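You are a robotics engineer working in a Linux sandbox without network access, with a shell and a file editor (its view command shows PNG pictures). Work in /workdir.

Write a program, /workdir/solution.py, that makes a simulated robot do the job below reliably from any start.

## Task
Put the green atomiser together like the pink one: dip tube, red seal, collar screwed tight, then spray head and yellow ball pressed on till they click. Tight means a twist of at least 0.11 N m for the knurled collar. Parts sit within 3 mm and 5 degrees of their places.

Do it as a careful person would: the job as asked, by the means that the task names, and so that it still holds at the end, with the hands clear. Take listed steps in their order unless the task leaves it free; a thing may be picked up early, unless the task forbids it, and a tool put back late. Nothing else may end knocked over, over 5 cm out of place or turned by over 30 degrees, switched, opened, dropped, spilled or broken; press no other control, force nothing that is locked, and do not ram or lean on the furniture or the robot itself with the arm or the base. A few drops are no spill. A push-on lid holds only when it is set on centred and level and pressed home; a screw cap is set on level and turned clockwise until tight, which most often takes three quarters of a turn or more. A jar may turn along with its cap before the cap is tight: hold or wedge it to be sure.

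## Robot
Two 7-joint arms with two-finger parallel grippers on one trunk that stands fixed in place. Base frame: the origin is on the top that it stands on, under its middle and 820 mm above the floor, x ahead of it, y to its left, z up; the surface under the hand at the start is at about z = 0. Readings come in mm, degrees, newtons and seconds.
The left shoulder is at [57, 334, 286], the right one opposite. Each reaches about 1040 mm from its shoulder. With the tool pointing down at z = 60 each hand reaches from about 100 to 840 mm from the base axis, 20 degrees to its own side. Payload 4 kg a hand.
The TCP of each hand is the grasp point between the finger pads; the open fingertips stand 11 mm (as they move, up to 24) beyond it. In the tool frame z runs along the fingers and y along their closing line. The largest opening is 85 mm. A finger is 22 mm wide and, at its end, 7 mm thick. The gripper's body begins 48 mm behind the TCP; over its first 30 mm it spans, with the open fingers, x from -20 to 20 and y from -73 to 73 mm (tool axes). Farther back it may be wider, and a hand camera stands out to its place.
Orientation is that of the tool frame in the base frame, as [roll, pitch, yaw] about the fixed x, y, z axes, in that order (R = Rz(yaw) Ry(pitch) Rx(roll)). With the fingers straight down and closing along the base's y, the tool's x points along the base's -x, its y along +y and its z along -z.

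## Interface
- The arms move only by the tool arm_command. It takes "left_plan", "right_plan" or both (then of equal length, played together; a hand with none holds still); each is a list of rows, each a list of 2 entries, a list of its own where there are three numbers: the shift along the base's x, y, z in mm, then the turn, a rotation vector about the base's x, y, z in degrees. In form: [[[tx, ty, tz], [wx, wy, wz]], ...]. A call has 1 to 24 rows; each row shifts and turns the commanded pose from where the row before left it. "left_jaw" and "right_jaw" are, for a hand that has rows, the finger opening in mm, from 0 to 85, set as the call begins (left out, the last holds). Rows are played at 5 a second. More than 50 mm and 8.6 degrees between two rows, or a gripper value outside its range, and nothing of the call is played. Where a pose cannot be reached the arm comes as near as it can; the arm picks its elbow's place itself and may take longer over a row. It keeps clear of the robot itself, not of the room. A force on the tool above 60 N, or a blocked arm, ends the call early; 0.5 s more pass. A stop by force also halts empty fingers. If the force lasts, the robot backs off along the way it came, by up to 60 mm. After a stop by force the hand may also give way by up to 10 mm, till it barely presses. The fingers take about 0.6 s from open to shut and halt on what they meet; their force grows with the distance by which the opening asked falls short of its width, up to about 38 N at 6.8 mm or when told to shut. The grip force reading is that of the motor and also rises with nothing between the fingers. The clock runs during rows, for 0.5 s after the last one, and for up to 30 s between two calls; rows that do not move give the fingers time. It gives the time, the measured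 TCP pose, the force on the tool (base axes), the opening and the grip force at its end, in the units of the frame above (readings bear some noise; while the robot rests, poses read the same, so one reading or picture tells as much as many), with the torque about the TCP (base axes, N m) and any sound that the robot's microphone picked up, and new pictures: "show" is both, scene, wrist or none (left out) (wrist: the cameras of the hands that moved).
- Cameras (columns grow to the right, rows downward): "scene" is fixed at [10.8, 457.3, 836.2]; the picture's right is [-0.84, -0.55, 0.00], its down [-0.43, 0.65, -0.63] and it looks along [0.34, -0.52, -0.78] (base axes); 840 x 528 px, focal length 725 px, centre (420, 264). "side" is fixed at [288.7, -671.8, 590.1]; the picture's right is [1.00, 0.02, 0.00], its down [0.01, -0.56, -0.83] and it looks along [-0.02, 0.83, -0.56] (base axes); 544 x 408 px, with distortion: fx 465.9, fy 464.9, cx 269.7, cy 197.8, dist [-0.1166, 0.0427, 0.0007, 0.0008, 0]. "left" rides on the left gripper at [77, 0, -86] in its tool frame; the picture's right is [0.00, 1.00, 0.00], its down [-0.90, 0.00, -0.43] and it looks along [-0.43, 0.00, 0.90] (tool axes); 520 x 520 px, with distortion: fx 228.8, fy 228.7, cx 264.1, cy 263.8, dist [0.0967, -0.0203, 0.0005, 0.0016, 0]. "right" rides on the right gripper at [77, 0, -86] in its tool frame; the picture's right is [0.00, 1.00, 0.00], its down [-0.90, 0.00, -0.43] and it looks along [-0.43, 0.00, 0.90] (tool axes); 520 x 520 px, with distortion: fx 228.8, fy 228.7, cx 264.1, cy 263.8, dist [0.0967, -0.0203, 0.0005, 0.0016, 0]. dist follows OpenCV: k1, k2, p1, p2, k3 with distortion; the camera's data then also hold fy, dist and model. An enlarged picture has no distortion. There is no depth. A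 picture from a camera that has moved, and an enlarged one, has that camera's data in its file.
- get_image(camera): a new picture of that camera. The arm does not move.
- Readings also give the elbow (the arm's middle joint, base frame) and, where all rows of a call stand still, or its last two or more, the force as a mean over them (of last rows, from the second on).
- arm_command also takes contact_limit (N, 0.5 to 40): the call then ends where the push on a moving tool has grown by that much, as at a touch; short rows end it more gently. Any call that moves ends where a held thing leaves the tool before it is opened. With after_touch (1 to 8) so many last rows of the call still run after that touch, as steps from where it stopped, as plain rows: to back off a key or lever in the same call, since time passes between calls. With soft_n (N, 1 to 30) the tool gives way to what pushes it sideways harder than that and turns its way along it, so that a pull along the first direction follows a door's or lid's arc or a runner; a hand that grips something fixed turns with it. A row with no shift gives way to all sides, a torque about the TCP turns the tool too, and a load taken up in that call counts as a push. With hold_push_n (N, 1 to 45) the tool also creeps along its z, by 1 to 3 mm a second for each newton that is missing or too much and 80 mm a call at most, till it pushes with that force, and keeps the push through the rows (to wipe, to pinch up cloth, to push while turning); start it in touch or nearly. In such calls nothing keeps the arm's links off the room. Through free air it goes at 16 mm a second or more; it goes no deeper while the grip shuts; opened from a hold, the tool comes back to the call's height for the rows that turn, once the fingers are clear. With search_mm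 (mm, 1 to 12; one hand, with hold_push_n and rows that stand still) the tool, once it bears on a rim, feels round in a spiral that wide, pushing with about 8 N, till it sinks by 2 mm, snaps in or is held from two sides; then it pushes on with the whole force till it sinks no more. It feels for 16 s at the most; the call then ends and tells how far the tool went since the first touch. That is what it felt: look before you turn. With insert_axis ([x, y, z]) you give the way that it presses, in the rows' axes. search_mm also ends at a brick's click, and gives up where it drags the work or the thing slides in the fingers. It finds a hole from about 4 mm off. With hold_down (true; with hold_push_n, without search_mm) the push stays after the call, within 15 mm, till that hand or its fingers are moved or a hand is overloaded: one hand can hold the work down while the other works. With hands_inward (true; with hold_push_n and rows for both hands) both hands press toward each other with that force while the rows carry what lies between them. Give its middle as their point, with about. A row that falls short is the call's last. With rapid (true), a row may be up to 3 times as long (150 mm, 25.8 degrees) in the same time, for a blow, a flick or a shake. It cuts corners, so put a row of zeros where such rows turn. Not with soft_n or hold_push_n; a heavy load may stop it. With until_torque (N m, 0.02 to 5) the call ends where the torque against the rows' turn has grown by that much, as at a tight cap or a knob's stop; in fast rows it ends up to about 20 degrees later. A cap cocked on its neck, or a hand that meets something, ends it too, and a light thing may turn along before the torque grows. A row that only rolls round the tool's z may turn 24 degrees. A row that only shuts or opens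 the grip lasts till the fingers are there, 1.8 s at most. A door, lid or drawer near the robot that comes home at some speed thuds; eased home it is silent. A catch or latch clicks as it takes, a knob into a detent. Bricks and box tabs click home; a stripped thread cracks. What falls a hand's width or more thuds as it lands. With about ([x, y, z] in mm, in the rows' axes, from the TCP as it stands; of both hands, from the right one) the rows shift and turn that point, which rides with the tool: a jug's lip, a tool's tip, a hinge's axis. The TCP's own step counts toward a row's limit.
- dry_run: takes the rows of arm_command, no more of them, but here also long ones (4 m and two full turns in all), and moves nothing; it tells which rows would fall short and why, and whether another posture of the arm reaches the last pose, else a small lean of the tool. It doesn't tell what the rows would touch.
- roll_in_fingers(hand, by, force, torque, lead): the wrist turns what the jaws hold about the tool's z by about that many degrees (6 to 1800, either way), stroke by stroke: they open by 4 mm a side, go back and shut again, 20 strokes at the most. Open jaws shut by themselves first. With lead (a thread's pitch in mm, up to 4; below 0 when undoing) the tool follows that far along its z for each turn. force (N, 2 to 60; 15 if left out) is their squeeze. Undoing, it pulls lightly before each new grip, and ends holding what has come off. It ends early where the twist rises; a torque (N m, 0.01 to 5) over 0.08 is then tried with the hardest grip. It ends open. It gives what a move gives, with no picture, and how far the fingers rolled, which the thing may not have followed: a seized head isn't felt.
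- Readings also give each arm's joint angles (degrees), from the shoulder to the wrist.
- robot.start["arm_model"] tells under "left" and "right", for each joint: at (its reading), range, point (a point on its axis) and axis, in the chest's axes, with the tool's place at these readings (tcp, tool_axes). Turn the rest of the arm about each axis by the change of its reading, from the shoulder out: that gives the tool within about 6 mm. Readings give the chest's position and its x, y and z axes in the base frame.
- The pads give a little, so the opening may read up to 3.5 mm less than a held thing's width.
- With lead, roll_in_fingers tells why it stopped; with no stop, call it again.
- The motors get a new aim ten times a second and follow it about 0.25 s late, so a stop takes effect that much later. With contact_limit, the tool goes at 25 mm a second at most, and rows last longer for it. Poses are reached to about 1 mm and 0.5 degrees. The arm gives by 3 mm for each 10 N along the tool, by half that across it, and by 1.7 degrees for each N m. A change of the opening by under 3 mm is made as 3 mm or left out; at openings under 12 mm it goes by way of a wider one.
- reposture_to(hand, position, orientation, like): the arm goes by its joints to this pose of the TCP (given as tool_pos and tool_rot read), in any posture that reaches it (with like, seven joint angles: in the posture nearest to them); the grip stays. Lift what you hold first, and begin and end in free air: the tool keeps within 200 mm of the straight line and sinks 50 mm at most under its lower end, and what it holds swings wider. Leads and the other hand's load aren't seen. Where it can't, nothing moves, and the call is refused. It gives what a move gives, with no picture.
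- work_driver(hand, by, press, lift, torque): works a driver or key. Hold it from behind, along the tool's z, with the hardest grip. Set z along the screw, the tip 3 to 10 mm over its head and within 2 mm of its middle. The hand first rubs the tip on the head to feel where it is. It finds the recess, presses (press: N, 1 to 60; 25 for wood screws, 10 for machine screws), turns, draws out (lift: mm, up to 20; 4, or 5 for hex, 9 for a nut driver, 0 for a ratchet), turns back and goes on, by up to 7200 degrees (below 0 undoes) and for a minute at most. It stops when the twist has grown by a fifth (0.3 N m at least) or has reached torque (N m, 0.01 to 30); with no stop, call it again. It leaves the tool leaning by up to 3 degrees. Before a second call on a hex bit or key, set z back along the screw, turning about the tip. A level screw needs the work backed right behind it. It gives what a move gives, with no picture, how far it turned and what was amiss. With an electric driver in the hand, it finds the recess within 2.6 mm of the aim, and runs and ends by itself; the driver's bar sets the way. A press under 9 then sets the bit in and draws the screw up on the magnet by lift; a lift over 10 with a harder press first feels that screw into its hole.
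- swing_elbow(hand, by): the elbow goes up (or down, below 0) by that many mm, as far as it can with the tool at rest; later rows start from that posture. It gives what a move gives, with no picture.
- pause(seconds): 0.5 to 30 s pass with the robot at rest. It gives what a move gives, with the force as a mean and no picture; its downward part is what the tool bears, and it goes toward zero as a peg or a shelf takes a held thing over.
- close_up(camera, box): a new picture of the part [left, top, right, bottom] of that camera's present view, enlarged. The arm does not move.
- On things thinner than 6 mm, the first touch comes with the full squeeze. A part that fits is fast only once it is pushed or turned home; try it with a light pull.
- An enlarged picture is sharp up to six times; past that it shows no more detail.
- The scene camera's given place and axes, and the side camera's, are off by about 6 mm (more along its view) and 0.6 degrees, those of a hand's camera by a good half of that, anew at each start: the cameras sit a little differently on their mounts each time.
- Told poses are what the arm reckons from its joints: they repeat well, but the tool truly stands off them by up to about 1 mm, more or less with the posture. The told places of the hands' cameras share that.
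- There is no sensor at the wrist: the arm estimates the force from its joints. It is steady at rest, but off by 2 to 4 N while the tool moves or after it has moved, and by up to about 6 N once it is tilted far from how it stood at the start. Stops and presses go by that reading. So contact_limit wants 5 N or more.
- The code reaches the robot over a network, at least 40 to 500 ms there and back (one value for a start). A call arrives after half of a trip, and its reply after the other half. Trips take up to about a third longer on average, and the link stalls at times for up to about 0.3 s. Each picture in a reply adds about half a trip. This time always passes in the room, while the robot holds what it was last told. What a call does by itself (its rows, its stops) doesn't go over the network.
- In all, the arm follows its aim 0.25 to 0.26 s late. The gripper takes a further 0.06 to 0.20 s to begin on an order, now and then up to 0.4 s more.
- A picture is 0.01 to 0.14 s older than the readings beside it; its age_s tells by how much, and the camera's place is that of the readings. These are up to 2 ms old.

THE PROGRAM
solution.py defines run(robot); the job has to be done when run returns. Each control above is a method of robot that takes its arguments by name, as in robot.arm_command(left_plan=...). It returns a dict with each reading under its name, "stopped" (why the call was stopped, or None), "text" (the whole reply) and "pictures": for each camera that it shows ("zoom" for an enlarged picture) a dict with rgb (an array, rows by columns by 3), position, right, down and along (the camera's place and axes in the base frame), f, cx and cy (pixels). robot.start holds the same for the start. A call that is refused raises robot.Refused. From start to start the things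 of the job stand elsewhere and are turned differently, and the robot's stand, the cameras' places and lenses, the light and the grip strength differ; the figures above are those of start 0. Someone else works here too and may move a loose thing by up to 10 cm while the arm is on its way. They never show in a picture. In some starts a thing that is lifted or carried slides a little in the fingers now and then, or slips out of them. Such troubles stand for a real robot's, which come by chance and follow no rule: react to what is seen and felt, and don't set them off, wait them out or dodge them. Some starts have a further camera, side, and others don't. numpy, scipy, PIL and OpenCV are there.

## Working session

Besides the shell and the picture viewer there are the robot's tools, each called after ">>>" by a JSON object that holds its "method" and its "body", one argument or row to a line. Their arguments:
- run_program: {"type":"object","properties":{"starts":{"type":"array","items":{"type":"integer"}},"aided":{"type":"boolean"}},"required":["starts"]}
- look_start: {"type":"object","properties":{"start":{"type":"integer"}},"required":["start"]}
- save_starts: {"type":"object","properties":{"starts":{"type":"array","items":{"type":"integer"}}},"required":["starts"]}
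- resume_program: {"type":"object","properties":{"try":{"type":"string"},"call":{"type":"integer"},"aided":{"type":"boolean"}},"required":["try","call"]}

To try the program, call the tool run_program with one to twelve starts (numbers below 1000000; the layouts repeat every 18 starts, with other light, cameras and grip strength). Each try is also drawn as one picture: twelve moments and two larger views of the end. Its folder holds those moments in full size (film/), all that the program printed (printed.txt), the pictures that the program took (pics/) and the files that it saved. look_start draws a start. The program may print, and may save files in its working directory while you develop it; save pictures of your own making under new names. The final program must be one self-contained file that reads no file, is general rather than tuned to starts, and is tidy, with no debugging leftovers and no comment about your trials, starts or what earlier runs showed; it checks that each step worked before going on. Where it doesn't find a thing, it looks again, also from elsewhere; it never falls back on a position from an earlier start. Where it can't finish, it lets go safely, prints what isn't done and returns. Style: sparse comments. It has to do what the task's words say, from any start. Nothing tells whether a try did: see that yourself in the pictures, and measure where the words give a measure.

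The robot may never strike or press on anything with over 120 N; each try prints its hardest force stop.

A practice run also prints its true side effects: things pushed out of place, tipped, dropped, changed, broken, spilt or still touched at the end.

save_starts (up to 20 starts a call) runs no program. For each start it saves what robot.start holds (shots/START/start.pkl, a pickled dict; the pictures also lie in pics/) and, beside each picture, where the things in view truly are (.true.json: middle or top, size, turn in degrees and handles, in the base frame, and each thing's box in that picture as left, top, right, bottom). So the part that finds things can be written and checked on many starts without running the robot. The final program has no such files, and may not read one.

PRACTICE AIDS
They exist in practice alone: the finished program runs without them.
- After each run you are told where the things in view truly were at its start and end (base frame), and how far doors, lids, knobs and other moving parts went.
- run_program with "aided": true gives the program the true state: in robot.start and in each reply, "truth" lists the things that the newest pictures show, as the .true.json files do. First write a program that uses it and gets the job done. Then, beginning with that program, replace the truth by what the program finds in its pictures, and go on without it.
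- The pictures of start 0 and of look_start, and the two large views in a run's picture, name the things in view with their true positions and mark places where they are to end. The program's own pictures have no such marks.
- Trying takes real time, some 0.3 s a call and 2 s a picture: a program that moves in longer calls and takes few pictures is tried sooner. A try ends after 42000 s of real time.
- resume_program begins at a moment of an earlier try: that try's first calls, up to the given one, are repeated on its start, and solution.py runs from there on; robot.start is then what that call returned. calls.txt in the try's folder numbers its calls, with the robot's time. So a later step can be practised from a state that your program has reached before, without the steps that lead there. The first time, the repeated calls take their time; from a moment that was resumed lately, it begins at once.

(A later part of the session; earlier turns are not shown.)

```bash
cd /workdir && sed -n 420,992p main.py
```

```text
        self.robot, self.side, self.state = robot, side, state
        self.sign = 1 if side == "left" else -1
        self.shoulder = np.array([60.0, 335.0 * self.sign, 286.0])
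        self.rest = np.array([330.0, 540.0 * self.sign, 270.0])
        self.mount = np.zeros(6)
        self.load = self.hold = None
        self.lens = state["pictures"][side]
        self.lens_at = (self.lens["position"] - self.at) @ self.axes
        self.lens_axes = self.axes.T @ np.column_stack([self.lens[k] for k in ("right", "down", "along")])
        self.aim, self.aim_axes = self.at, self.axes

    def reading(self, name):
        return self.state[f"{self.side}_{name}"]

    @property
    def at(self):
        return np.array(self.reading("tool_pos"), float)

    @property
    def axes(self):
        return Rotation.from_euler("xyz", self.reading("tool_rot"), degrees=True).as_matrix()

    @property
    def push(self):
        return float(self.reading("force")[2])

    @property
    def gap(self):
        return float(self.reading("finger_gap"))

    @property
    def load_at(self):
        return self.at + self.axes @ self.hold.at

    @property
    def yaw(self):
        """The hand's yaw, counted on past a half turn as its last joint has gone."""
        rough = self.bearing(self.at) - self.sign * (self.reading("joint angles")[6] - 176)
        return rough + (self.reading("tool_rot")[2] - rough) % 360 - 180

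    def bearing(self, point):
        return bearing_of(np.subtract(point[:2], self.shoulder[:2]))

    def wound(self, point, yaw, period=360, margin=6):
        """The yaw, give or take whole periods, that lies first within the last joint's range at this point."""
        least = self.sign * self.bearing(point) + margin
        return self.sign * (least + (self.sign * yaw - least) % period)

    def yaws(self, point):
        """Yaws that keep the last joint off its stop; first the plain ones with the camera clear of the other arm."""
        def cost(yaw):
            camera = at_height(point, 0) + pointing_down(yaw) @ self.lens_at
            return abs(yaw) + 5 * max(0, 150 - apart(camera, self.shoulder * [1, -1, 1]))

        least = self.sign * self.bearing(point) + 12
        return sorted((self.sign * yaw for yaw in range(-90, 360, 10) if 0 <= yaw - least < 336), key=cost)

    def reaches(self, point, yaw, tilt):
        """Whether the hand could turn to yaw, then tilt and go down to point."""
        shift = point - self.aim
        rows = [[(shift * LEVEL).tolist(), [0, 0, float(yaw - self.yaw)]], [(shift * UP).tolist(), tilt.tolist()]]
        return "fall short" not in self.robot.dry_run(**{f"{self.side}_plan": rows})["text"]

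    def call(self, control, **arguments):
        reply = getattr(self.robot, control)(**arguments)
        self.state.update(reply)
        return reply

    def play(self, rows, jaw=None, **options):
        """Plays (shift, spin) rows and tracks the commanded pose, which the readings only scatter around."""
        if jaw is not None:
            options[f"{self.side}_jaw"] = float(jaw)
        plan = [[np.round(shift, 3).tolist(), np.round(spin, 3).tolist()] for shift, spin in rows]
        reply = self.call("arm_command", **{f"{self.side}_plan": plan}, **options)
        for shift, spin in rows:
            self.aim, self.aim_axes = self.aim + shift, turn(spin) @ self.aim_axes
        if reply["stopped"]:
            self.aim[2] = self.at[2]
        if reply["stopped"] or abs(self.push) < 7:
            self.resync()
        if self.load and self.gap < self.load.width - 5:
            name, self.load = self.load.name, None
            raise Slipped(f"the {name} slipped out of the fingers")
        return reply

    def resync(self):
        if np.linalg.norm(self.aim - self.at) > 3.5:
            self.aim = self.at
        if np.linalg.norm(spin_between(self.aim_axes, self.axes)) > 2:
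            self.aim_axes = self.axes

    def move(self, at, axes=None, step=40.0, **options):
        shift = np.asarray(at, float) - self.aim
        spin = STILL if axes is None else spin_between(self.aim_axes, axes)
        count = int(max(1, np.ceil(np.linalg.norm(shift) / step), np.ceil(np.linalg.norm(spin) / 8)))
        for done in range(0, count, 24):
            reply = self.play([(shift / count, spin / count)] * min(24, count - done), **options)
            if reply["stopped"]:
                break
        return reply

    def rise(self, by, step=20.0, **options):
        return self.move(self.aim + UP * by, step=step, **options)

    def descend(self, by, step=3.0):
        return self.rise(-by, step, contact_limit=7)

    def set_jaw(self, opening):
        self.play([(STILL, STILL)], jaw=opening)

    def roll_to(self, yaw):
        by = yaw - self.yaw
        count = int(abs(by) // 20 + 1)
        self.play([(STILL, UP * by / count)] * count)

    def align(self, offset, goal, within):
        """Hops until the tool point at offset stands over goal; plain small shifts would be swallowed."""
        for gain in (0.7, 0.5, 0.4, 0.3, 0.3, 0.3):
            miss = (goal - self.at - self.axes @ offset) * LEVEL
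            if np.linalg.norm(miss) < within:
                break
            self.play([(gain * miss + 4 * UP, STILL), (-4 * UP, STILL)])

    def ceiling(self, point):
        return min(TRAVEL_Z, np.sqrt(max(715 ** 2 - apart(point, self.shoulder) ** 2, 150 ** 2)) - 23)

    def travel(self, point, yaw=None, z=None, **options):
        """Goes up, then across to stand over point."""
        if self.aim[2] < self.ceiling(self.aim) - 2:
            self.move(at_height(self.aim, self.ceiling(self.aim)))
        yaw = self.yaws(point)[0] if yaw is None else self.wound(point, yaw)
        if lean(-self.aim_axes[:, 2]) > 15:
            self.move(self.aim, pointing_down(self.yaw))
        if abs(yaw - self.yaw) > 120:
            self.roll_to(yaw - np.sign(yaw - self.yaw) * 90)
        goal = at_height(point, z or self.ceiling(point))
        self.move(goal, pointing_down(yaw), **options)
        return np.linalg.norm(self.at - goal) < 8

    def park(self):
        if apart(self.at, self.rest) > 20:
            self.travel(self.rest, self.sign * 70, self.rest[2])

    def unwind(self):
        """Draws back from the wall and goes to rest with the elbow upright and no joint wound up."""
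        self.move([self.rest[0], self.at[1], max(self.at[2], 290)])
        bearing = self.sign * self.bearing(self.rest)
        self.call("reposture_to", hand=self.side, position=self.rest.tolist(), orientation=[180, 0, -110 * self.sign],
                  like=[-bearing, 8, 0, 106, 0, 66, 110 + bearing])
        self.aim, self.aim_axes = self.at, self.axes

    def look(self, point, radius):
        """A close picture of what lies within radius of point."""
        local = ((point - self.at) @ self.axes - self.lens_at - self.mount[:3]) @ self.lens_axes
        flat = local[:2] / local[2]
        k1, k2 = self.lens.get("dist", np.zeros(5))[:2]
        flat *= 1 + k1 * (flat @ flat) + k2 * (flat @ flat) ** 2
        centre = np.array([self.lens["cx"], self.lens["cy"]]) + self.lens["f"] * flat
        size = np.array(self.lens["rgb"].shape[1::-1])
        half = int(np.clip(self.lens["f"] * radius / local[2], size[0] / 12 + 1, size.min() / 2))
        u, v = np.clip(centre, half, size - half).astype(int).tolist()
        reply = self.robot.close_up(camera=self.side, box=[u - half, v - half, u + half, v + half])
        return View(reply["pictures"]["zoom"], self.at, self.axes, self.mount)

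    def calibrate(self, neck):
        """Looks at the bare neck from several sides to find both it and the camera's true mount."""
        def misses(q):
            rows = [q[:3] / 4, q[3:6] / 0.35, [(q[8] - BOTTLE.seat) / 0.1]]
            for view, points, found, normals, weight in sights:
                view.correct(q[:6])
                rows.append(0.15 * weight * ((view.project(points + q[6:]) - found) * normals).sum(1))
            return np.concatenate(rows)

        shape, sights, mount = BOTTLE.shape, [], self.mount
        for yaw, distance in ((0, None), (-10, 125), (60, 125), (130, 125), (60, 200)):
            if distance:
                axes = pointing_down(self.sign * yaw)
                self.move(neck - axes @ (self.lens_at + distance * self.lens_axes[:, 2]), axes)
            span = 10 if distance else 28
            view = self.look(neck, span + 20)
            fit = view.refine(shape, view.search(shape, neck, grid(span, 0.3))[1], z_slack=10)
            points, tangents = view.outline(shape, fit.at, UP, 1.0)
            sights.append((view, points - fit.at, *view.edges(points, tangents, 2)))
            best = least_squares(misses, np.r_[self.mount, neck if distance else fit.at], loss="soft_l1")
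            if fit.support < 0.6 or np.mean(np.abs(best.fun)) > 0.3:
                self.mount = mount
                return None
            self.mount, neck = best.x[:6], best.x[6:]
        return neck

    def past_fingers(self, points):
        """Which points the hand's camera sees without a finger in front of or right beside them."""
        local, lens = (points - self.at) @ self.axes, self.lens_at + self.mount[:3]
        beyond = local[:, 2] - tip_reach(self.gap)
        crossing = local[:, 0] + (lens[0] - local[:, 0]) * beyond / (local[:, 2] - lens[2])
        return (np.abs(local[:, 1]) < self.gap / 2 - 0.7) | ((beyond > 0) & (crossing > 11.5))

    def check_load(self):
        """Measures anew how the held part sits in the fingers."""
        shape = self.load.whole or self.load.shape
        guess, axis = self.load_at, self.axes @ self.hold.axis
        view = self.look(guess + axis * (shape.top + shape.bottom / 2) / 2, 38)
        offsets = grid(8, 0.3, self.axes[:, 0], self.axes[:, 2])
        tilts = np.outer((0, -3, 3, -7, 7, -12, 12, -18, 18), self.axes[:, 1])
        fit = view.leaning(shape, guess, offsets, tilts, axis, guess[2], self.past_fingers)
        if fit.support > 0.45:
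            self.hold = Fit((fit.at - self.at) @ self.axes, fit.axis @ self.axes, fit.support)

    def bring(self, goal, **options):
        """Moves the held part to goal, setting it upright if it leans in the fingers."""
        axes, axis = self.aim_axes, self.aim_axes @ self.hold.axis
        if lean(axis) > (1.2 if self.load.whole else 3):
            axes = upright_to(axis).T @ axes
        return self.move(goal - axes @ self.hold.at, axes, **options)

    def press(self, lowest):
        """Pushes straight down in small steps, and eases off again; tells whether something clicked."""
        line, start, steer, clicked = self.at, self.aim, STILL, False
        inward = (self.shoulder - line) * LEVEL / apart(self.shoulder, line)
        while not clicked and self.push < MAX_PUSH and self.at[2] > lowest and self.at[2] - self.aim[2] < 32:
            steer = 0.5 * steer + 0.75 * (line - self.at) * LEVEL
            z = self.aim[2] - 2
            reply = self.move(at_height(start + steer + inward * SPLAY * (self.at[2] - z), z))
            clicked = bool(re.search(r"heard:.*(snap|click)", reply["text"]))
            if reply["stopped"]:
                break
        reply = self.move(at_height(start, self.at[2]))
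        return clicked or bool(re.search(r"heard:.*(snap|click)", reply["text"]))

    def release(self):
        part, self.load = self.load, None
        self.set_jaw(part.width + 14)


class Job:
    def __init__(self, robot):
        state = dict(robot.start)
        self.arms = [Arm(robot, side, state) for side in ("left", "right")]
        self.overviews, self.emptied, self.obstacles, self.stack = [], [], [], [BOTTLE]
        self.centre = self.heading = self.clearing = self.taken_from = None
        self.lost_over_bottle = False

    def use(self, arm):
        for other in self.arms:
            if other is not arm:
                other.park()
        self.arm = arm

    def survey(self, lookouts):
        self.overviews, self.emptied = [], []
        for lookout in lookouts:
            self.arm.travel(lookout, z=270, jaw=None if self.arm.load else 85)
            self.overviews.append(self.arm.look(at_height(lookout, 30) - [30, 0, 0], 260))

    def sightings(self, part):
        """Likely places of the part: from the pictures so far, then from fresh ones taken elsewhere."""
        for lookouts, count in (((), 2), (LOOKOUTS[:2], 3), (LOOKOUTS[2:], 4)):
            if lookouts:
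                self.survey(lookouts)
            lists = []
            for patch in part.patches:
                places = []
                for _, place in sorted((entry for view in self.overviews for entry in view.spot(*patch)),
                                       key=lambda entry: -entry[0]):
                    fitted = part in STEPS and apart(place, self.centre) < 40
                    if not fitted and all(apart(place, other) > 22 for other in places + self.emptied):
                        places.append(place)
                lists.append(places)
            yield from (places[rank] for rank in range(count) for places in lists if rank < len(places))

    def find(self, part, either_hand=True):
        """Brings a hand over the part; gives its pose and the picture that shows it."""
        for place in self.sightings(part):
            if either_hand:
                self.use(min(self.arms, key=lambda arm: abs(apart(place, arm.shoulder) - 480)))
            if not self.arm.travel(place):
                continue
            guess = at_height(place, part.rests[0])
            view = self.arm.look(guess + UP * part.shape.top / 2, 50)
            fit = view.standing(part.shape, guess, 25, part.rests)
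            if fit.support < 0.7 and part.fallen and place[2] < 50:
                middle = at_height(place, BOARD_Z + part.shape.radius)
                wide = self.arm.look(middle, 75) if part.whole else view
                lying = wide.lying(part.whole or part.shape, middle, 18, part.fallen.tilts)
                if lying.support > max(0.58, fit.support):
                    return lying, wide
            if fit.support > 0.5:
                return fit, view
        raise Unfinished(f"the {part.name} was not found")

    def prepare(self):
        for arm in self.arms:
            arm.unwind()
        self.survey(LOOKOUTS[:2])
        for arm in self.arms:
            self.use(arm)
            self.calibrate()
        model, view = self.find(MODEL, either_hand=False)
        self.heading = view.nozzle_bearing(at_height(model.at, HEAD.seat))
        self.obstacles = [Obstacle(model.at, 17, BALL.seat + BALL.shape.top)]
        for at in (self.centre, model.at):
            self.obstacles += [Obstacle(at, 41, 27), Obstacle(at, 27, 68)]

    def calibrate(self):
        for place in self.sightings(BOTTLE):
            if self.arm.travel(place):
                self.centre = self.arm.calibrate(at_height(place, BOTTLE.seat))
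                if self.centre is not None:
                    return
        raise Unfinished("the bottle was not found")

    def sight_stack(self):
        """Stands over the bottle and measures where its topmost part is."""
        arm, last = self.arm, self.stack[-1]
        guess = at_height(self.centre, last.seat)
        fit = arm.look(guess + UP * last.shape.top / 2, 32).standing(last.shape, guess, 5, (last.seat,))
        self.centre = fit.at
        if fit.support < 0.4:
            self.centre = self.find(BOTTLE._replace(shape=last.shape, rests=(last.seat,)), either_hand=False)[0].at
        return self.centre

    def crowding(self, at, axes, gap):
        """How far the hand in this pose reaches into the room kept round the obstacles, in all."""
        spheres = hand_spheres(gap)
        points, total = at + spheres[:, :3] @ axes.T, 0.0
        for obstacle in self.obstacles + [Obstacle(self.centre, 16, self.stack_top())]:
            beside = np.abs((points - obstacle.at) @ turn(UP * self.heading))[:, :2].max(1) - obstacle.half_width
            room = np.maximum(beside, points[:, 2] - obstacle.top) - spheres[:, 3]
            total += np.maximum(3 - room, 0).sum()
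        return total

    def stack_top(self):
        return max(done.seat + done.shape.top for done in self.stack)

    def grip(self, part, fit, yaws, tips, slant=0.0):
        """Takes the part with the hand at this angle to its axis; gives the yaw that had the most room."""
        def grip_point(fit, yaw):
            axes = turn(tilt) @ pointing_down(yaw)
            along, above = tips
            return fit.at + along * fit.axis + above * np.cross(fit.axis, side) - axes[:, 2] * tip_reach(part.width)

        def crowding(yaw):
            return self.crowding(grip_point(fit, yaw), turn(tilt) @ pointing_down(yaw), opening)

        arm, shape, opening = self.arm, part.whole if slant and part.whole else part.shape, part.width + 14
        side = turn(UP * bearing_of(fit.axis))[:, 1]
        tilt = side * (lean(fit.axis) - slant) if slant else STILL
        arm.set_jaw(opening)
        yaws = sorted((arm.wound(fit.at, yaw) for yaw in yaws), key=lambda yaw: round(crowding(yaw) / 2))
        yaw = next((yaw for yaw in yaws if arm.reaches(grip_point(fit, yaw), yaw, tilt)), None)
        if yaw is None:
            raise Unfinished(f"the {part.name} is out of reach")
        goal = grip_point(fit, yaw)
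        arm.travel(goal, yaw)
        if slant:
            arm.move(arm.aim, turn(tilt) @ pointing_down(yaw))
        arm.move(goal + UP * (shape.top - part.tips + 10), **({"contact_limit": 7} if crowding(yaw) else {}))
        view = arm.look(fit.at + fit.axis * (shape.top + shape.bottom) / 2, 32 - shape.bottom / 3)
        if lean(fit.axis) < 1:
            fit = view.standing(shape, fit.at, 6, part.rests if fit.at[2] < 50 else fit.at[2:])
        else:
            fit = view.leaning(shape, fit.at, grid(4, 0.3), grid(2, 2), fit.axis)
        if fit.support < 0.45:
            raise Retry(f"the {part.name} is no longer where it was")
        goal = grip_point(fit, yaw)
        arm.align(STILL, goal, 0.5)
        arm.descend(arm.at[2] - goal[2], step=5)
        if arm.at[2] > goal[2] + (4.5 if part is BALL else 2.5):
            for finger in arm.at + hand_spheres(opening)[:2, :3] @ arm.axes.T:
                self.obstacles.append(Obstacle(finger, 6, finger[2] + 5))
            raise Retry(f"the fingers met something beside the {part.name}")
        arm.set_jaw(0)
        if abs(arm.gap - part.width) > 3:
            arm.set_jaw(opening)
            raise Retry(f"the fingers did not close on the {part.name}")
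        in_plane = arm.axes * [1, 0, 1]
        arm.load, arm.hold = part, Fit((fit.at - arm.at) @ in_plane, fit.axis @ in_plane, 1.0)
        self.taken_from = arm.at, yaw
        self.emptied.append(fit.at)
        arm.rise(20 if slant else 20 - (part.whole or part.shape).bottom, step=10)
        return yaw

    def locate(self, part):
        """Finds the part, which may have dropped onto the bottle."""
        if self.lost_over_bottle:
            self.arm.travel(self.centre, jaw=part.width + 14)
            with suppress(Retry):
                fit, view = self.inspect(part)
                if fit.support > 0.6:
                    return fit, view
        return self.find(part)

    def pick(self, part):
        """Takes the part up; gives the yaw that it wants over the bottle, if any."""
        fit, view = self.locate(part)
        if lean(fit.axis) > 25:
            return self.pick_fallen(part, fit)
        if part is TUBE and fit.at[2] < part.rests[0] + 5:
            self.obstacles.append(Obstacle(fit.at, 17, part.rests[0]))
        if part is HEAD:
            nozzle = view.nozzle_bearing(fit.at)
            return self.grip(part, fit, (nozzle - 180, nozzle), (part.tips, 0)) + self.heading - nozzle
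        self.grip(part, fit, self.arm.yaws(fit.at), (part.tips, 0))
        return None

    def pick_fallen(self, part, fit):
        """Lays a fallen part in the open, then takes it slantwise and turns it upright; the tube stays in the hand."""
        arm, bearing = self.arm, bearing_of(fit.axis)
        if self.clearing is None:
            self.clearing = max((view.clearing() for view in self.overviews), key=lambda entry: entry[0])[1]
        if apart(fit.at, self.clearing) > 60 or abs(wrapped(bearing - self.heading)) > 45:
            yaw = self.grip(part, fit, (bearing, bearing + 180), part.fallen.square, 90)
            arm.travel(self.clearing, yaw + self.heading - bearing)
            arm.move(self.clearing + UP * (part.shape.radius + 35))
            arm.descend(30)
            arm.release()
            raise Retry(f"the {part.name} had fallen over and now lies in the open")
        self.grip(part, fit, (bearing,), part.fallen.slanted, SLANT)
        if part is TUBE:
            return self.heading - 180
        arm.travel(self.clearing, self.heading - 180)
        arm.bring(self.clearing + UP * 40)
        arm.check_load()
        arm.bring(self.clearing + UP * 14)
        arm.descend(18)
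        arm.release()
        raise Retry(f"the {part.name} has been stood up")

    def set_on(self, part, yaw):
        """Lowers the held part onto the bottle until it has found its way in."""
        arm = self.arm
        clear = self.stack_top() + 5 - (part.whole or part.shape).bottom
        for nudge in (0, 0, 1.5, -1.5):
            arm.travel(self.centre, yaw)
            goal = self.sight_stack() + nudge * arm.axes[:, 0]
            arm.bring(at_height(goal, clear + 8))
            arm.check_load()
            arm.bring(at_height(goal, clear))
            arm.align(arm.hold.at, goal, 0.4)
            arm.descend(arm.load_at[2] - part.seat + 2)
            if arm.load_at[2] < part.entry:
                return
            arm.rise(clear - arm.load_at[2], step=10)
        raise Unfinished(f"the {part.name} would not go on")

    def inspect(self, part):
        """Lifts the open hand off the part on the bottle and measures how that sits."""
        arm, shape = self.arm, part.shape
        seat = at_height(self.centre, part.seat)
        arm.move(at_height(arm.aim, max(part.entry + shape.top, 114) + 34), step=15)
        if lean(-arm.aim_axes[:, 2]) > 15:
            arm.move(at_height(seat, arm.aim[2]), pointing_down(arm.yaw))
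        view = arm.look(seat + UP * (shape.top + part.entry - part.seat) / 2, 36)
        heights = np.arange(-2, part.entry - part.seat + 3, 0.4)
        offsets = (grid(1.2, 0.4)[:, None] + heights[:, None] * UP).reshape(-1, 3)
        fit = view.leaning(shape, seat, offsets, grid(3, 3))
        if fit.support < 0.35 or part is SEAL and view.shows("red", fit.at[2] + shape.top, 7, 9.5, fit.at) < 0.15:
            raise Retry(f"the {part.name} is not on the bottle")
        return fit, view

    def drop_in(self, part):
        self.arm.release()
        if self.inspect(part)[0].at[2] > part.seat + 3:
            raise Unfinished(f"the {part.name} is not all the way in")

    def press_on(self, part):
        """Presses the part home in the grip or, if it slides there, with the fingertips from above."""
        arm = self.arm
        beyond = 2.5 if part.crown else 0.6
        clicked = arm.press(arm.at[2] - arm.load_at[2] + part.seat - beyond)
        arm.release()
        shoulder, jaw = part.shoulder
        reach = shoulder + tip_reach(jaw)
        for pushes_left in (2, 1, 0):
            fit, view = self.inspect(part)
            if fit.at[2] < part.seat + 2 * part.shape.roughness and (clicked or not part.crown):
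                return self.straighten(part, fit, view) if part.crown else None
            if pushes_left:
                middle = fit.at + fit.axis * shoulder
                arm.move(at_height(middle, arm.aim[2]), pointing_down(arm.yaw))
                arm.align(STILL, middle, 0.5)
                arm.descend(arm.at[2] - fit.at[2] - reach - 3.5)
                arm.set_jaw(jaw)
                clicked |= arm.press(part.seat + reach - 3)
                arm.rise(2, jaw=part.width + 14)
        raise Unfinished(f"the {part.name} did not go home")

    def straighten(self, part, fit, view):
        """A snapped-on part may lean or face aside; pinching its crown centres it over the collar and can turn it."""
        arm, (height, width) = self.arm, part.crown
        for pinches_left in range(4, -1, -1):
            self.centre = view.standing(COLLAR.shape, at_height(self.centre, COLLAR.seat), 3, [COLLAR.seat]).at
            miss = (view.in_line(fit.at + fit.axis * height, part.seat + height) - self.centre) * LEVEL
            twist = wrapped(self.heading - view.nozzle_bearing(fit.at)) if part is HEAD else 0
            if max(np.linalg.norm(miss), abs(twist) / 2.5) < (1.0 if pinches_left > 1 else 1.8):
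                return
            if pinches_left:
                yaw = arm.wound(self.centre, bearing_of(miss) + 90, period=180, margin=12 + abs(twist))
                goal = at_height(self.centre - 0.2 * miss, part.seat + height - 4 + tip_reach(width))
                arm.roll_to(yaw)
                arm.move(at_height(goal, arm.aim[2]), pointing_down(yaw), jaw=width + 20)
                arm.descend(arm.at[2] - goal[2], step=5)
                arm.align(STILL, goal, 0.4)
                arm.set_jaw(0)
                if abs(twist) > 1:
                    arm.move(arm.aim, turn(UP * twist) @ arm.aim_axes)
                arm.set_jaw(part.width + 14)
                fit, view = self.inspect(part)
        raise Unfinished(f"the {part.name} does not sit straight")

    def screw_down(self, part):
        arm = self.arm
        yaw, pivot = arm.yaw, arm.axes @ arm.hold.at
        arm.play([(STILL, STILL)] * 3, hold_push_n=6)
        arm.play([(STILL, -15 * UP)] * 8, hold_push_n=6, about=pivot.tolist())
        grip = arm.load_at[2] + part.tips + tip_reach(part.width)
        arm.aim = arm.at - UP * arm.push / 3
        arm.release()
        arm.move(at_height(self.centre, grip), pointing_down(arm.yaw))
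        stalls = 0
        for _ in range(8):
            reply = arm.call("roll_in_fingers", hand=arm.side, by=500, force=20, torque=COLLAR_TORQUE, lead=2)
            stalled = "torque" in (reply["stopped"] or "")
            stalls = stalls + 1 if stalled and reply["fingers rolled"] < 15 else int(stalled)
            if stalls == 2:
                break
        arm.aim, arm.aim_axes = arm.at, arm.axes
        arm.rise(45)
        arm.roll_to(yaw)
        if stalls < 2 or self.inspect(part)[0].at[2] > part.seat + 1.5:
            raise Unfinished(f"the {part.name} is not tight")

    def fit(self, part):
        self.set_on(part, self.pick(part))
        fasten = self.screw_down if part is COLLAR else self.press_on if part.shoulder else self.drop_in
        fasten(part)
        self.stack.append(part)
        self.lost_over_bottle = False

    def persist(self, part):
        for _ in range(12):
            try:
                return self.fit(part)
            except Retry as trouble:
                print(f"Starting over: {trouble}.")
                self.lost_over_bottle = isinstance(trouble, Slipped) and apart(self.arm.at, self.centre) < 40
                self.overviews = []
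        raise Unfinished("too many tries")

    def finish(self):
        """Puts back whatever is still held and takes the hands clear."""
        arm = self.arm
        with suppress(Slipped):
            if arm.load:
                at, yaw = self.taken_from
                arm.travel(at, yaw)
                arm.descend(arm.at[2] - at[2], step=8)
                arm.release()
        arm.move(at_height(arm.aim, max(arm.aim[2], arm.ceiling(arm.aim))))
        arm.park()


def run(robot):
    job = Job(robot)
    try:
        job.prepare()
        for part in STEPS:
            job.persist(part)
        print("The atomiser is put together.")
    except (Unfinished, robot.Refused) as trouble:
        print(f"Stopped: {trouble}. Not done: {', '.join(part.name for part in STEPS[len(job.stack) - 1:])}.")
    job.finish()
```

```bash
cd /workdir && cat dev2.py drop.py how1.py sm.py lg2.py explib.py mk.py vlib.py; ls runs | tail -20
```

```text
import pickle, builtins
np.set_printoptions(precision=2, suppress=True, linewidth=170)
_log = open('log.txt', 'w')
def log(*a): builtins.print(*a, file=_log); _log.flush()
def print(*a): builtins.print(*a); log('>>>', *a)
_n = [0, 0]
def truth(o):
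    t = o['truth']; t = t['things'] if isinstance(t, dict) else t
    return {x['name']: x for x in t}
def short(o):
    if 'truth' not in o: return ''
    return '; '.join(f"{k[-6:]} {[int(c) for c in t['centre']]} y{t.get('yaw'):.0f} t{t.get('tilt')}" for k, t in truth(o).items() if k in ('dip tube', 'neck seal', 'knurled collar', 'spray head', 'squeeze ball', 'green atomiser bottle'))
_call = Arm.call
def call(self, control, **a):
    o = _call(self, control, **a); h = self.side; _n[1] += 1
    extra = [l[:150] for l in o['text'].split('\n') if not l.startswith(('left_', 'right_', 't:', 'chest', 'truth', 'left joints allow', 'right joints allow', 'stopped'))]
    opts = {k.replace(h + '_', '').replace('contact_limit', 'cl'): v for k, v in a.items() if not k.endswith('_plan') and k not in ('hand', 'about', 'like', 'position', 'orientation')}
    r = o[h + '_tool_rot']; tilt = f' tilt{(r[0] % 360 - 180):.1f},{r[1]:.1f}' if max(abs(r[0] % 360 - 180), abs(r[1])) > 0.8 else ''
    stop = (o['stopped'] or '')
    log(f"#{_n[1]} {o['t']:.0f}s", h[0], '' if control == 'arm_command' else control[:4], opts or '', o[h+'_tool_pos'], f'y{self.yaw:.0f}{tilt}', 'F', [round(x) for x in o[h+'_force']], 'gap', o[h+'_finger_gap'], 'TOUCH' if 'changed by as much' in stop else stop[:200], extra or '', '  J', [round(x) for x in o[h+'_joint angles']], [round(x) for x in o[h+'_elbow']])
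    return o
Arm.call = call
_look = Arm.look
def look(self, point, radius):
    rb = self.robot
    class Spy:
        def close_up(s, **k):
            o = rb.close_up(**k)
            if 'truth' in o: log('   T', short(o))
            return o
    self.robot = Spy()
    try: v = _look(self, point, radius)
    finally: self.robot = rb
    _n[0] += 1; _n[1] += 1; v.n = _n[0]
    pickle.dump({k: x for k, x in v.__dict__.items() if k not in ('tones', 'directions')} | dict(gap=self.gap, point=point, side=self.side), open(f'view{v.n:03d}.pkl', 'wb'))
    cv2.imwrite(f'fit{v.n:03d}.jpg', v.rgb[..., ::-1])
    return v
Arm.look = look
_refine = View.refine
def refine(self, shape, at, *a, **k):
    f = _refine(self, shape, at, *a, **k)
    name = ([p.name for p in (BOTTLE,) + STEPS if shape in (p.shape, p.whole)] + ['?'])[0]
    log(f'   fit v{getattr(self, "n", 0)} {name}', f.at, 'tool', (f.at - self.tool_at) @ self.tool_axes, f'lean {np.degrees(f.axis @ self.tool_axes if k.get("keep") else f.axis)[:2].round(1)} sup {f.support:.2f}', 'HELD' if k.get('keep') else f"zs{k.get('z_slack', 0)}")
    im = self.rgb[..., ::-1].copy()
    for u in self.project(self.outline(shape, f.at, f.axis, 1.2, k.get('keep'))[0]):
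        cv2.circle(im, tuple(np.round(u * 8).astype(int).tolist()), 6, (255, 0, 0), -1, cv2.LINE_AA, 3)
    cv2.putText(im, f'{getattr(self, "n", 0)} {f.support:.2f}', (5, 25), 0, .9, (255, 255, 0), 2)
    cv2.imwrite(f'fit{getattr(self, "n", 0):03d}.jpg', im)
    return f
View.refine = refine
_spot = View.spot
def spot(self, *patch):
    r = _spot(self, *patch); log(f'   spot v{self.n} {patch}', [(round(s, 2), int(p[0]), int(p[1])) for s, p in r]); return r
View.spot = spot
_cal = Arm.calibrate
def cal(self, neck):
    r = _cal(self, neck); log('   MOUNT', self.side, self.mount.round(3).tolist(), r); return r
Arm.calibrate = cal
for _m in ('pick', 'pick_fallen', 'set_on', 'drop_in', 'press_on', 'screw_down', 'straighten'):
    def _wrap(f, m):
        def g(self, part, *a):
            log('==', m, part.name, *a[:1] if m == 'set_on' else ()); return f(self, part, *a)
        return g
    setattr(Job, _m, _wrap(getattr(Job, _m), _m))

_reaches = Arm.reaches
def reaches(self, point, yaw, tilt):
    r = _reaches(self, point, yaw, tilt); _n[1] += 1; log('   dry', round(yaw), tilt.round(), r); return r
Arm.reaches = reaches

_nb = View.nozzle_bearing
def nb(self, at):
    r = _nb(self, at); log('   NOZ', round(r, 1)); return r
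View.nozzle_bearing = nb
_lying = View.lying
def lying(self, shape, *a):
    keep = View.refine; View.refine = _refine
    try: f = _lying(self, shape, *a)
    finally: View.refine = keep
    log(f'   LYING v{self.n}', f.at, f'tilt {lean(f.axis):.0f} b{bearing_of(f.axis):.0f} sup {f.support:.2f}'); return f
View.lying = lying
_shows = View.shows
def shows(self, *a):
    r = _shows(self, *a); log(f'   RED {r:.2f}'); return r
View.shows = shows

_dropped = set()
_set_on = Job.set_on
def set_on(self, part, yaw):
    if part.name not in _dropped and part in DROPS:
        _dropped.add(part.name)
        rng = np.random.default_rng(int(abs(self.centre[0] * 1000)) + len(_dropped))
        arm = self.arm
        f, z, sd = HOW(rng)
        arm.travel(self.taken_from[0] * (1 - f) + self.centre * f + rng.normal(0, sd, 3), arm.yaw) if f else None
        if z: arm.move(at_height(arm.aim + rng.normal(0, sd, 3), arm.aim[2] + z if not f else z))
        log('>>> DROP', part.name, round(f, 2), arm.at)
        arm.load = None
        arm.play([(STILL, STILL)] * 5, jaw=part.width + 20)
        raise Slipped('test drop')
    return _set_on(self, part, yaw)
Job.set_on = set_on
DROPS = STEPS
def HOW(rng): return rng.uniform(0.1, 0.75), None, 4
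import sys,glob,re
# one summary per run
for a in sys.argv[1:]:
  for d in sorted(glob.glob(f'runs/{a}')):
    L=open(d+'/log.txt').read().split('\n')
    calls=[l for l in L if l.startswith('#')]
    print('##',d[5:],calls[-1].split()[:2] if calls else '')
    out=[]; cur=''
    for l in L:
        if l.startswith('=='): out.append('\n  '+l.split()[2][:4]+':' if l.startswith('== pick') else ' '+l.split()[1][:5])
        elif l.startswith('>>>'): out.append(' <'+l[4:]+'>')
        elif 'MOUNT' in l: out.append(' M'+str([round(float(x),1) for x in re.findall(r'-?[\d.]+',l)[:3]]).replace(' ','')+('FAIL' if 'None' in l else ''))
        elif 'fit v' in l and 'zs15' not in l and 'zs10' not in l:
            sup=re.search(r'sup ([\d.]+)',l).group(1)[1:]; nums=[[float(x) for x in g.split()] for g in re.findall(r'\[([^\]]*)\]',l)]
            if 'HELD' in l: out.append(f' H({nums[1][0]:.1f},{nums[1][1]:.1f},{nums[1][2]:.1f} l{nums[2][0]:.0f},{nums[2][1]:.0f} {sup})')
            elif 'zs2.5' in l: out.append(f' z{nums[0][2]:.1f} l{nums[2][0]:.0f},{nums[2][1]:.0f} {sup}')
            else: out.append(' '+sup)
        elif 'dry' in l and 'False' in l: out.append(' dryX')
        elif l.startswith('#'):
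            F=re.search(r'F \[[^\]]*, (-?\d+)\]',l).group(1); z=re.search(r'(-?[\d.]+) *\] y',l).group(1)
            if 'heard' in l: out.append(' '+re.search(r'heard: ([^\']*)',l).group(1)+'@'+F)
            if 'TOUCH' in l: out.append(f' T{z}')
            elif 'roll' in l: out.append(' r'+re.search(r'rolled: (-?\d+)',l).group(1)+('!' if 'torque asked' in l else ''))
            elif 'reach' in l: out.append(' REACH')
            else:
                m=re.search(r'gap [\d.]+ (\S.*?)   J',l)
                if m and 'heard' not in l and m.group(1).strip(): out.append(' {'+m.group(1)[:90]+'}')
            if "'jaw': 0.0" in l: out.append(' '+l.split()[2]+'g'+re.search(r'gap ([\d.]+)',l).group(1))
    print(''.join(out))
    T=[l for l in L if l.startswith('   T')]
    if T: print(T[-1].replace(', ',','))
import sys,glob,re
# compact: fits, headers, notable lines
for a in sys.argv[1:]:
  for d in sorted(glob.glob(f'runs/{a}')):
    print('#####',d)
    n=0; last=''
    for l in open(d+'/log.txt'):
        l=re.sub(r'  J \[.*','',l.rstrip()); l=re.sub(r' +',' ',l).replace(', ',',').replace('[ ','[').replace("'",'')
        if l.startswith('#'):
            if re.search(r'TOUCH|heard|jaw: 0|reach|roll|stop|left the|slip',l):
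                if n>1: print(f'  ..{n}')
                n=0; print(l[:170])
            else: n+=1
        elif 'spot' in l or 'zs15' in l or 'dry' in l and 'True' in l or ('bottle' in l and 'zs5' in l): pass
        else:
            if n>3: print(f'  ..{n}')
            n=0
            if 'fit' in l and 'HELD' not in l: l=re.sub(r'tool .* sup','sup',l) if 'zs0' in l else re.sub(r'tool .* lean','lean',l)
            print(l)

def boot(robot):
    st = dict(robot.pause(seconds=0.5)); st['pictures'] = {}
    for h in ('left', 'right'):
        st['pictures'][h] = robot.get_image(camera=h)['pictures'][h]
    class Rb:
        def __getattr__(s, k): return st if k == 'start' else getattr(robot, k)
    return Rb()
NAMES = ('dip tube', 'neck seal', 'knurled collar', 'spray head', 'squeeze ball', 'green atomiser bottle')
def tr(o, names=NAMES[3:]):
    log('   T', '; '.join(f"{k[-4:]} {[int(c) for c in t['centre']]} y{t['yaw']:.0f} t{t['tilt']}" for k, t in truth(o).items() if k in names))
def see(arm, names=NAMES[3:]):
    tr(arm.robot.get_image(camera=arm.side), names)
def zoom(robot, cam, p, r, name):
    pic = robot.get_image(camera=cam)['pictures'][cam]
    d = np.array(p) - pic['position']; z = d @ pic['along']
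    u = pic['cx'] + pic['f'] * (d @ pic['right']) / z; v = pic['cy'] + pic['f'] * (d @ pic['down']) / z; h = pic['f'] * r / z
    o = robot.close_up(camera=cam, box=[int(u - h), int(v - h), int(u + h), int(v + h)])
    cv2.imwrite(name, o['pictures']['zoom']['rgb'][..., ::-1]); tr(o)
def job43(robot):
    job = Job(boot(robot)); L, R = job.arms
    L.mount = np.array([-0.751,-1.71,-0.593,-0.02,-0.074,0.014]); R.mount = np.array([-0.941,-0.808,-1.81,-0.125,-0.078,-0.068])
    job.centre = np.array([290.47, -102.56, 86])
    return job, L, R
# mk.py RUN exp.py : builds solution.py for a resume experiment
import sys,re
L=open(f'runs/{sys.argv[1]}/log.txt').read().split('\n')
M={l.split()[1]:l for l in L if 'MOUNT' in l and 'None' not in l}
g=lambda l:re.findall(r'\[([^\]]*)\]',l)
pre=f'''
def jobof(robot):
    job = Job(boot(robot)); L, R = job.arms
    L.mount = np.array([{g(M['left'])[0]}]); R.mount = np.array([{g(M['right'])[0]}])
    job.centre = np.array({[float(x) for x in g(M['right'])[1].split()]})
    return job, L, R
'''
open('solution.py','w').write(''.join(open(f).read() for f in ('main.py','dev2.py','explib.py'))+pre+open(sys.argv[2]).read())
import pickle, glob, numpy as np, cv2
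def loadview(run, n, View):
    d = pickle.load(open(glob.glob(f'runs/{run:03d}*')[0] + f'/view{n:03d}.pkl', 'rb'))
    v = View.__new__(View); v.__dict__.update(d)
    v.tones = cv2.GaussianBlur(np.sqrt(v.rgb.astype(np.float32) + 8) * 16, (0, 0), 0.8)
    return v
def draw(v, pts, im=None, col=(255, 0, 0)):
    im = v.rgb[..., ::-1].copy() if im is None else im
    for u in v.project(pts): cv2.circle(im, tuple(np.round(u * 8).astype(int).tolist()), 6, col, -1, cv2.LINE_AA, 3)
    return im
def sheet(ims, size=400, cols=4, name='v/a.png'):
    ims = [cv2.resize(i, (size, size), interpolation=cv2.INTER_AREA) for i in ims]
    cols = min(cols, len(ims))
    while len(ims) % cols: ims.append(np.zeros_like(ims[0]))
    cv2.imwrite(name, np.vstack([np.hstack(ims[i:i + cols]) for i in range(0, len(ims), cols)]))
def lv(run, n, View):
    d = pickle.load(open(f'runs/{run}/view{n:03d}.pkl', 'rb'))
    v = View.__new__(View); v.__dict__.update(d); v.prepare()
    return v
023_start46
023_start47
023_start48
023_start49
023_start50
023_start52
023_start53
023_start54
023_start55
023_start57
024_start57
025_start0
025_start1
025_start3
025_start4
025_start6
025_start7
026_start0
027_start0
027_start4
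```

```bash
cd /workdir && cp main.py main_v3.py && cat main.py dev2.py > solution.py && python3 -c "import ast;ast.parse(open('solution.py').read())"
```

```text
(no output)
```

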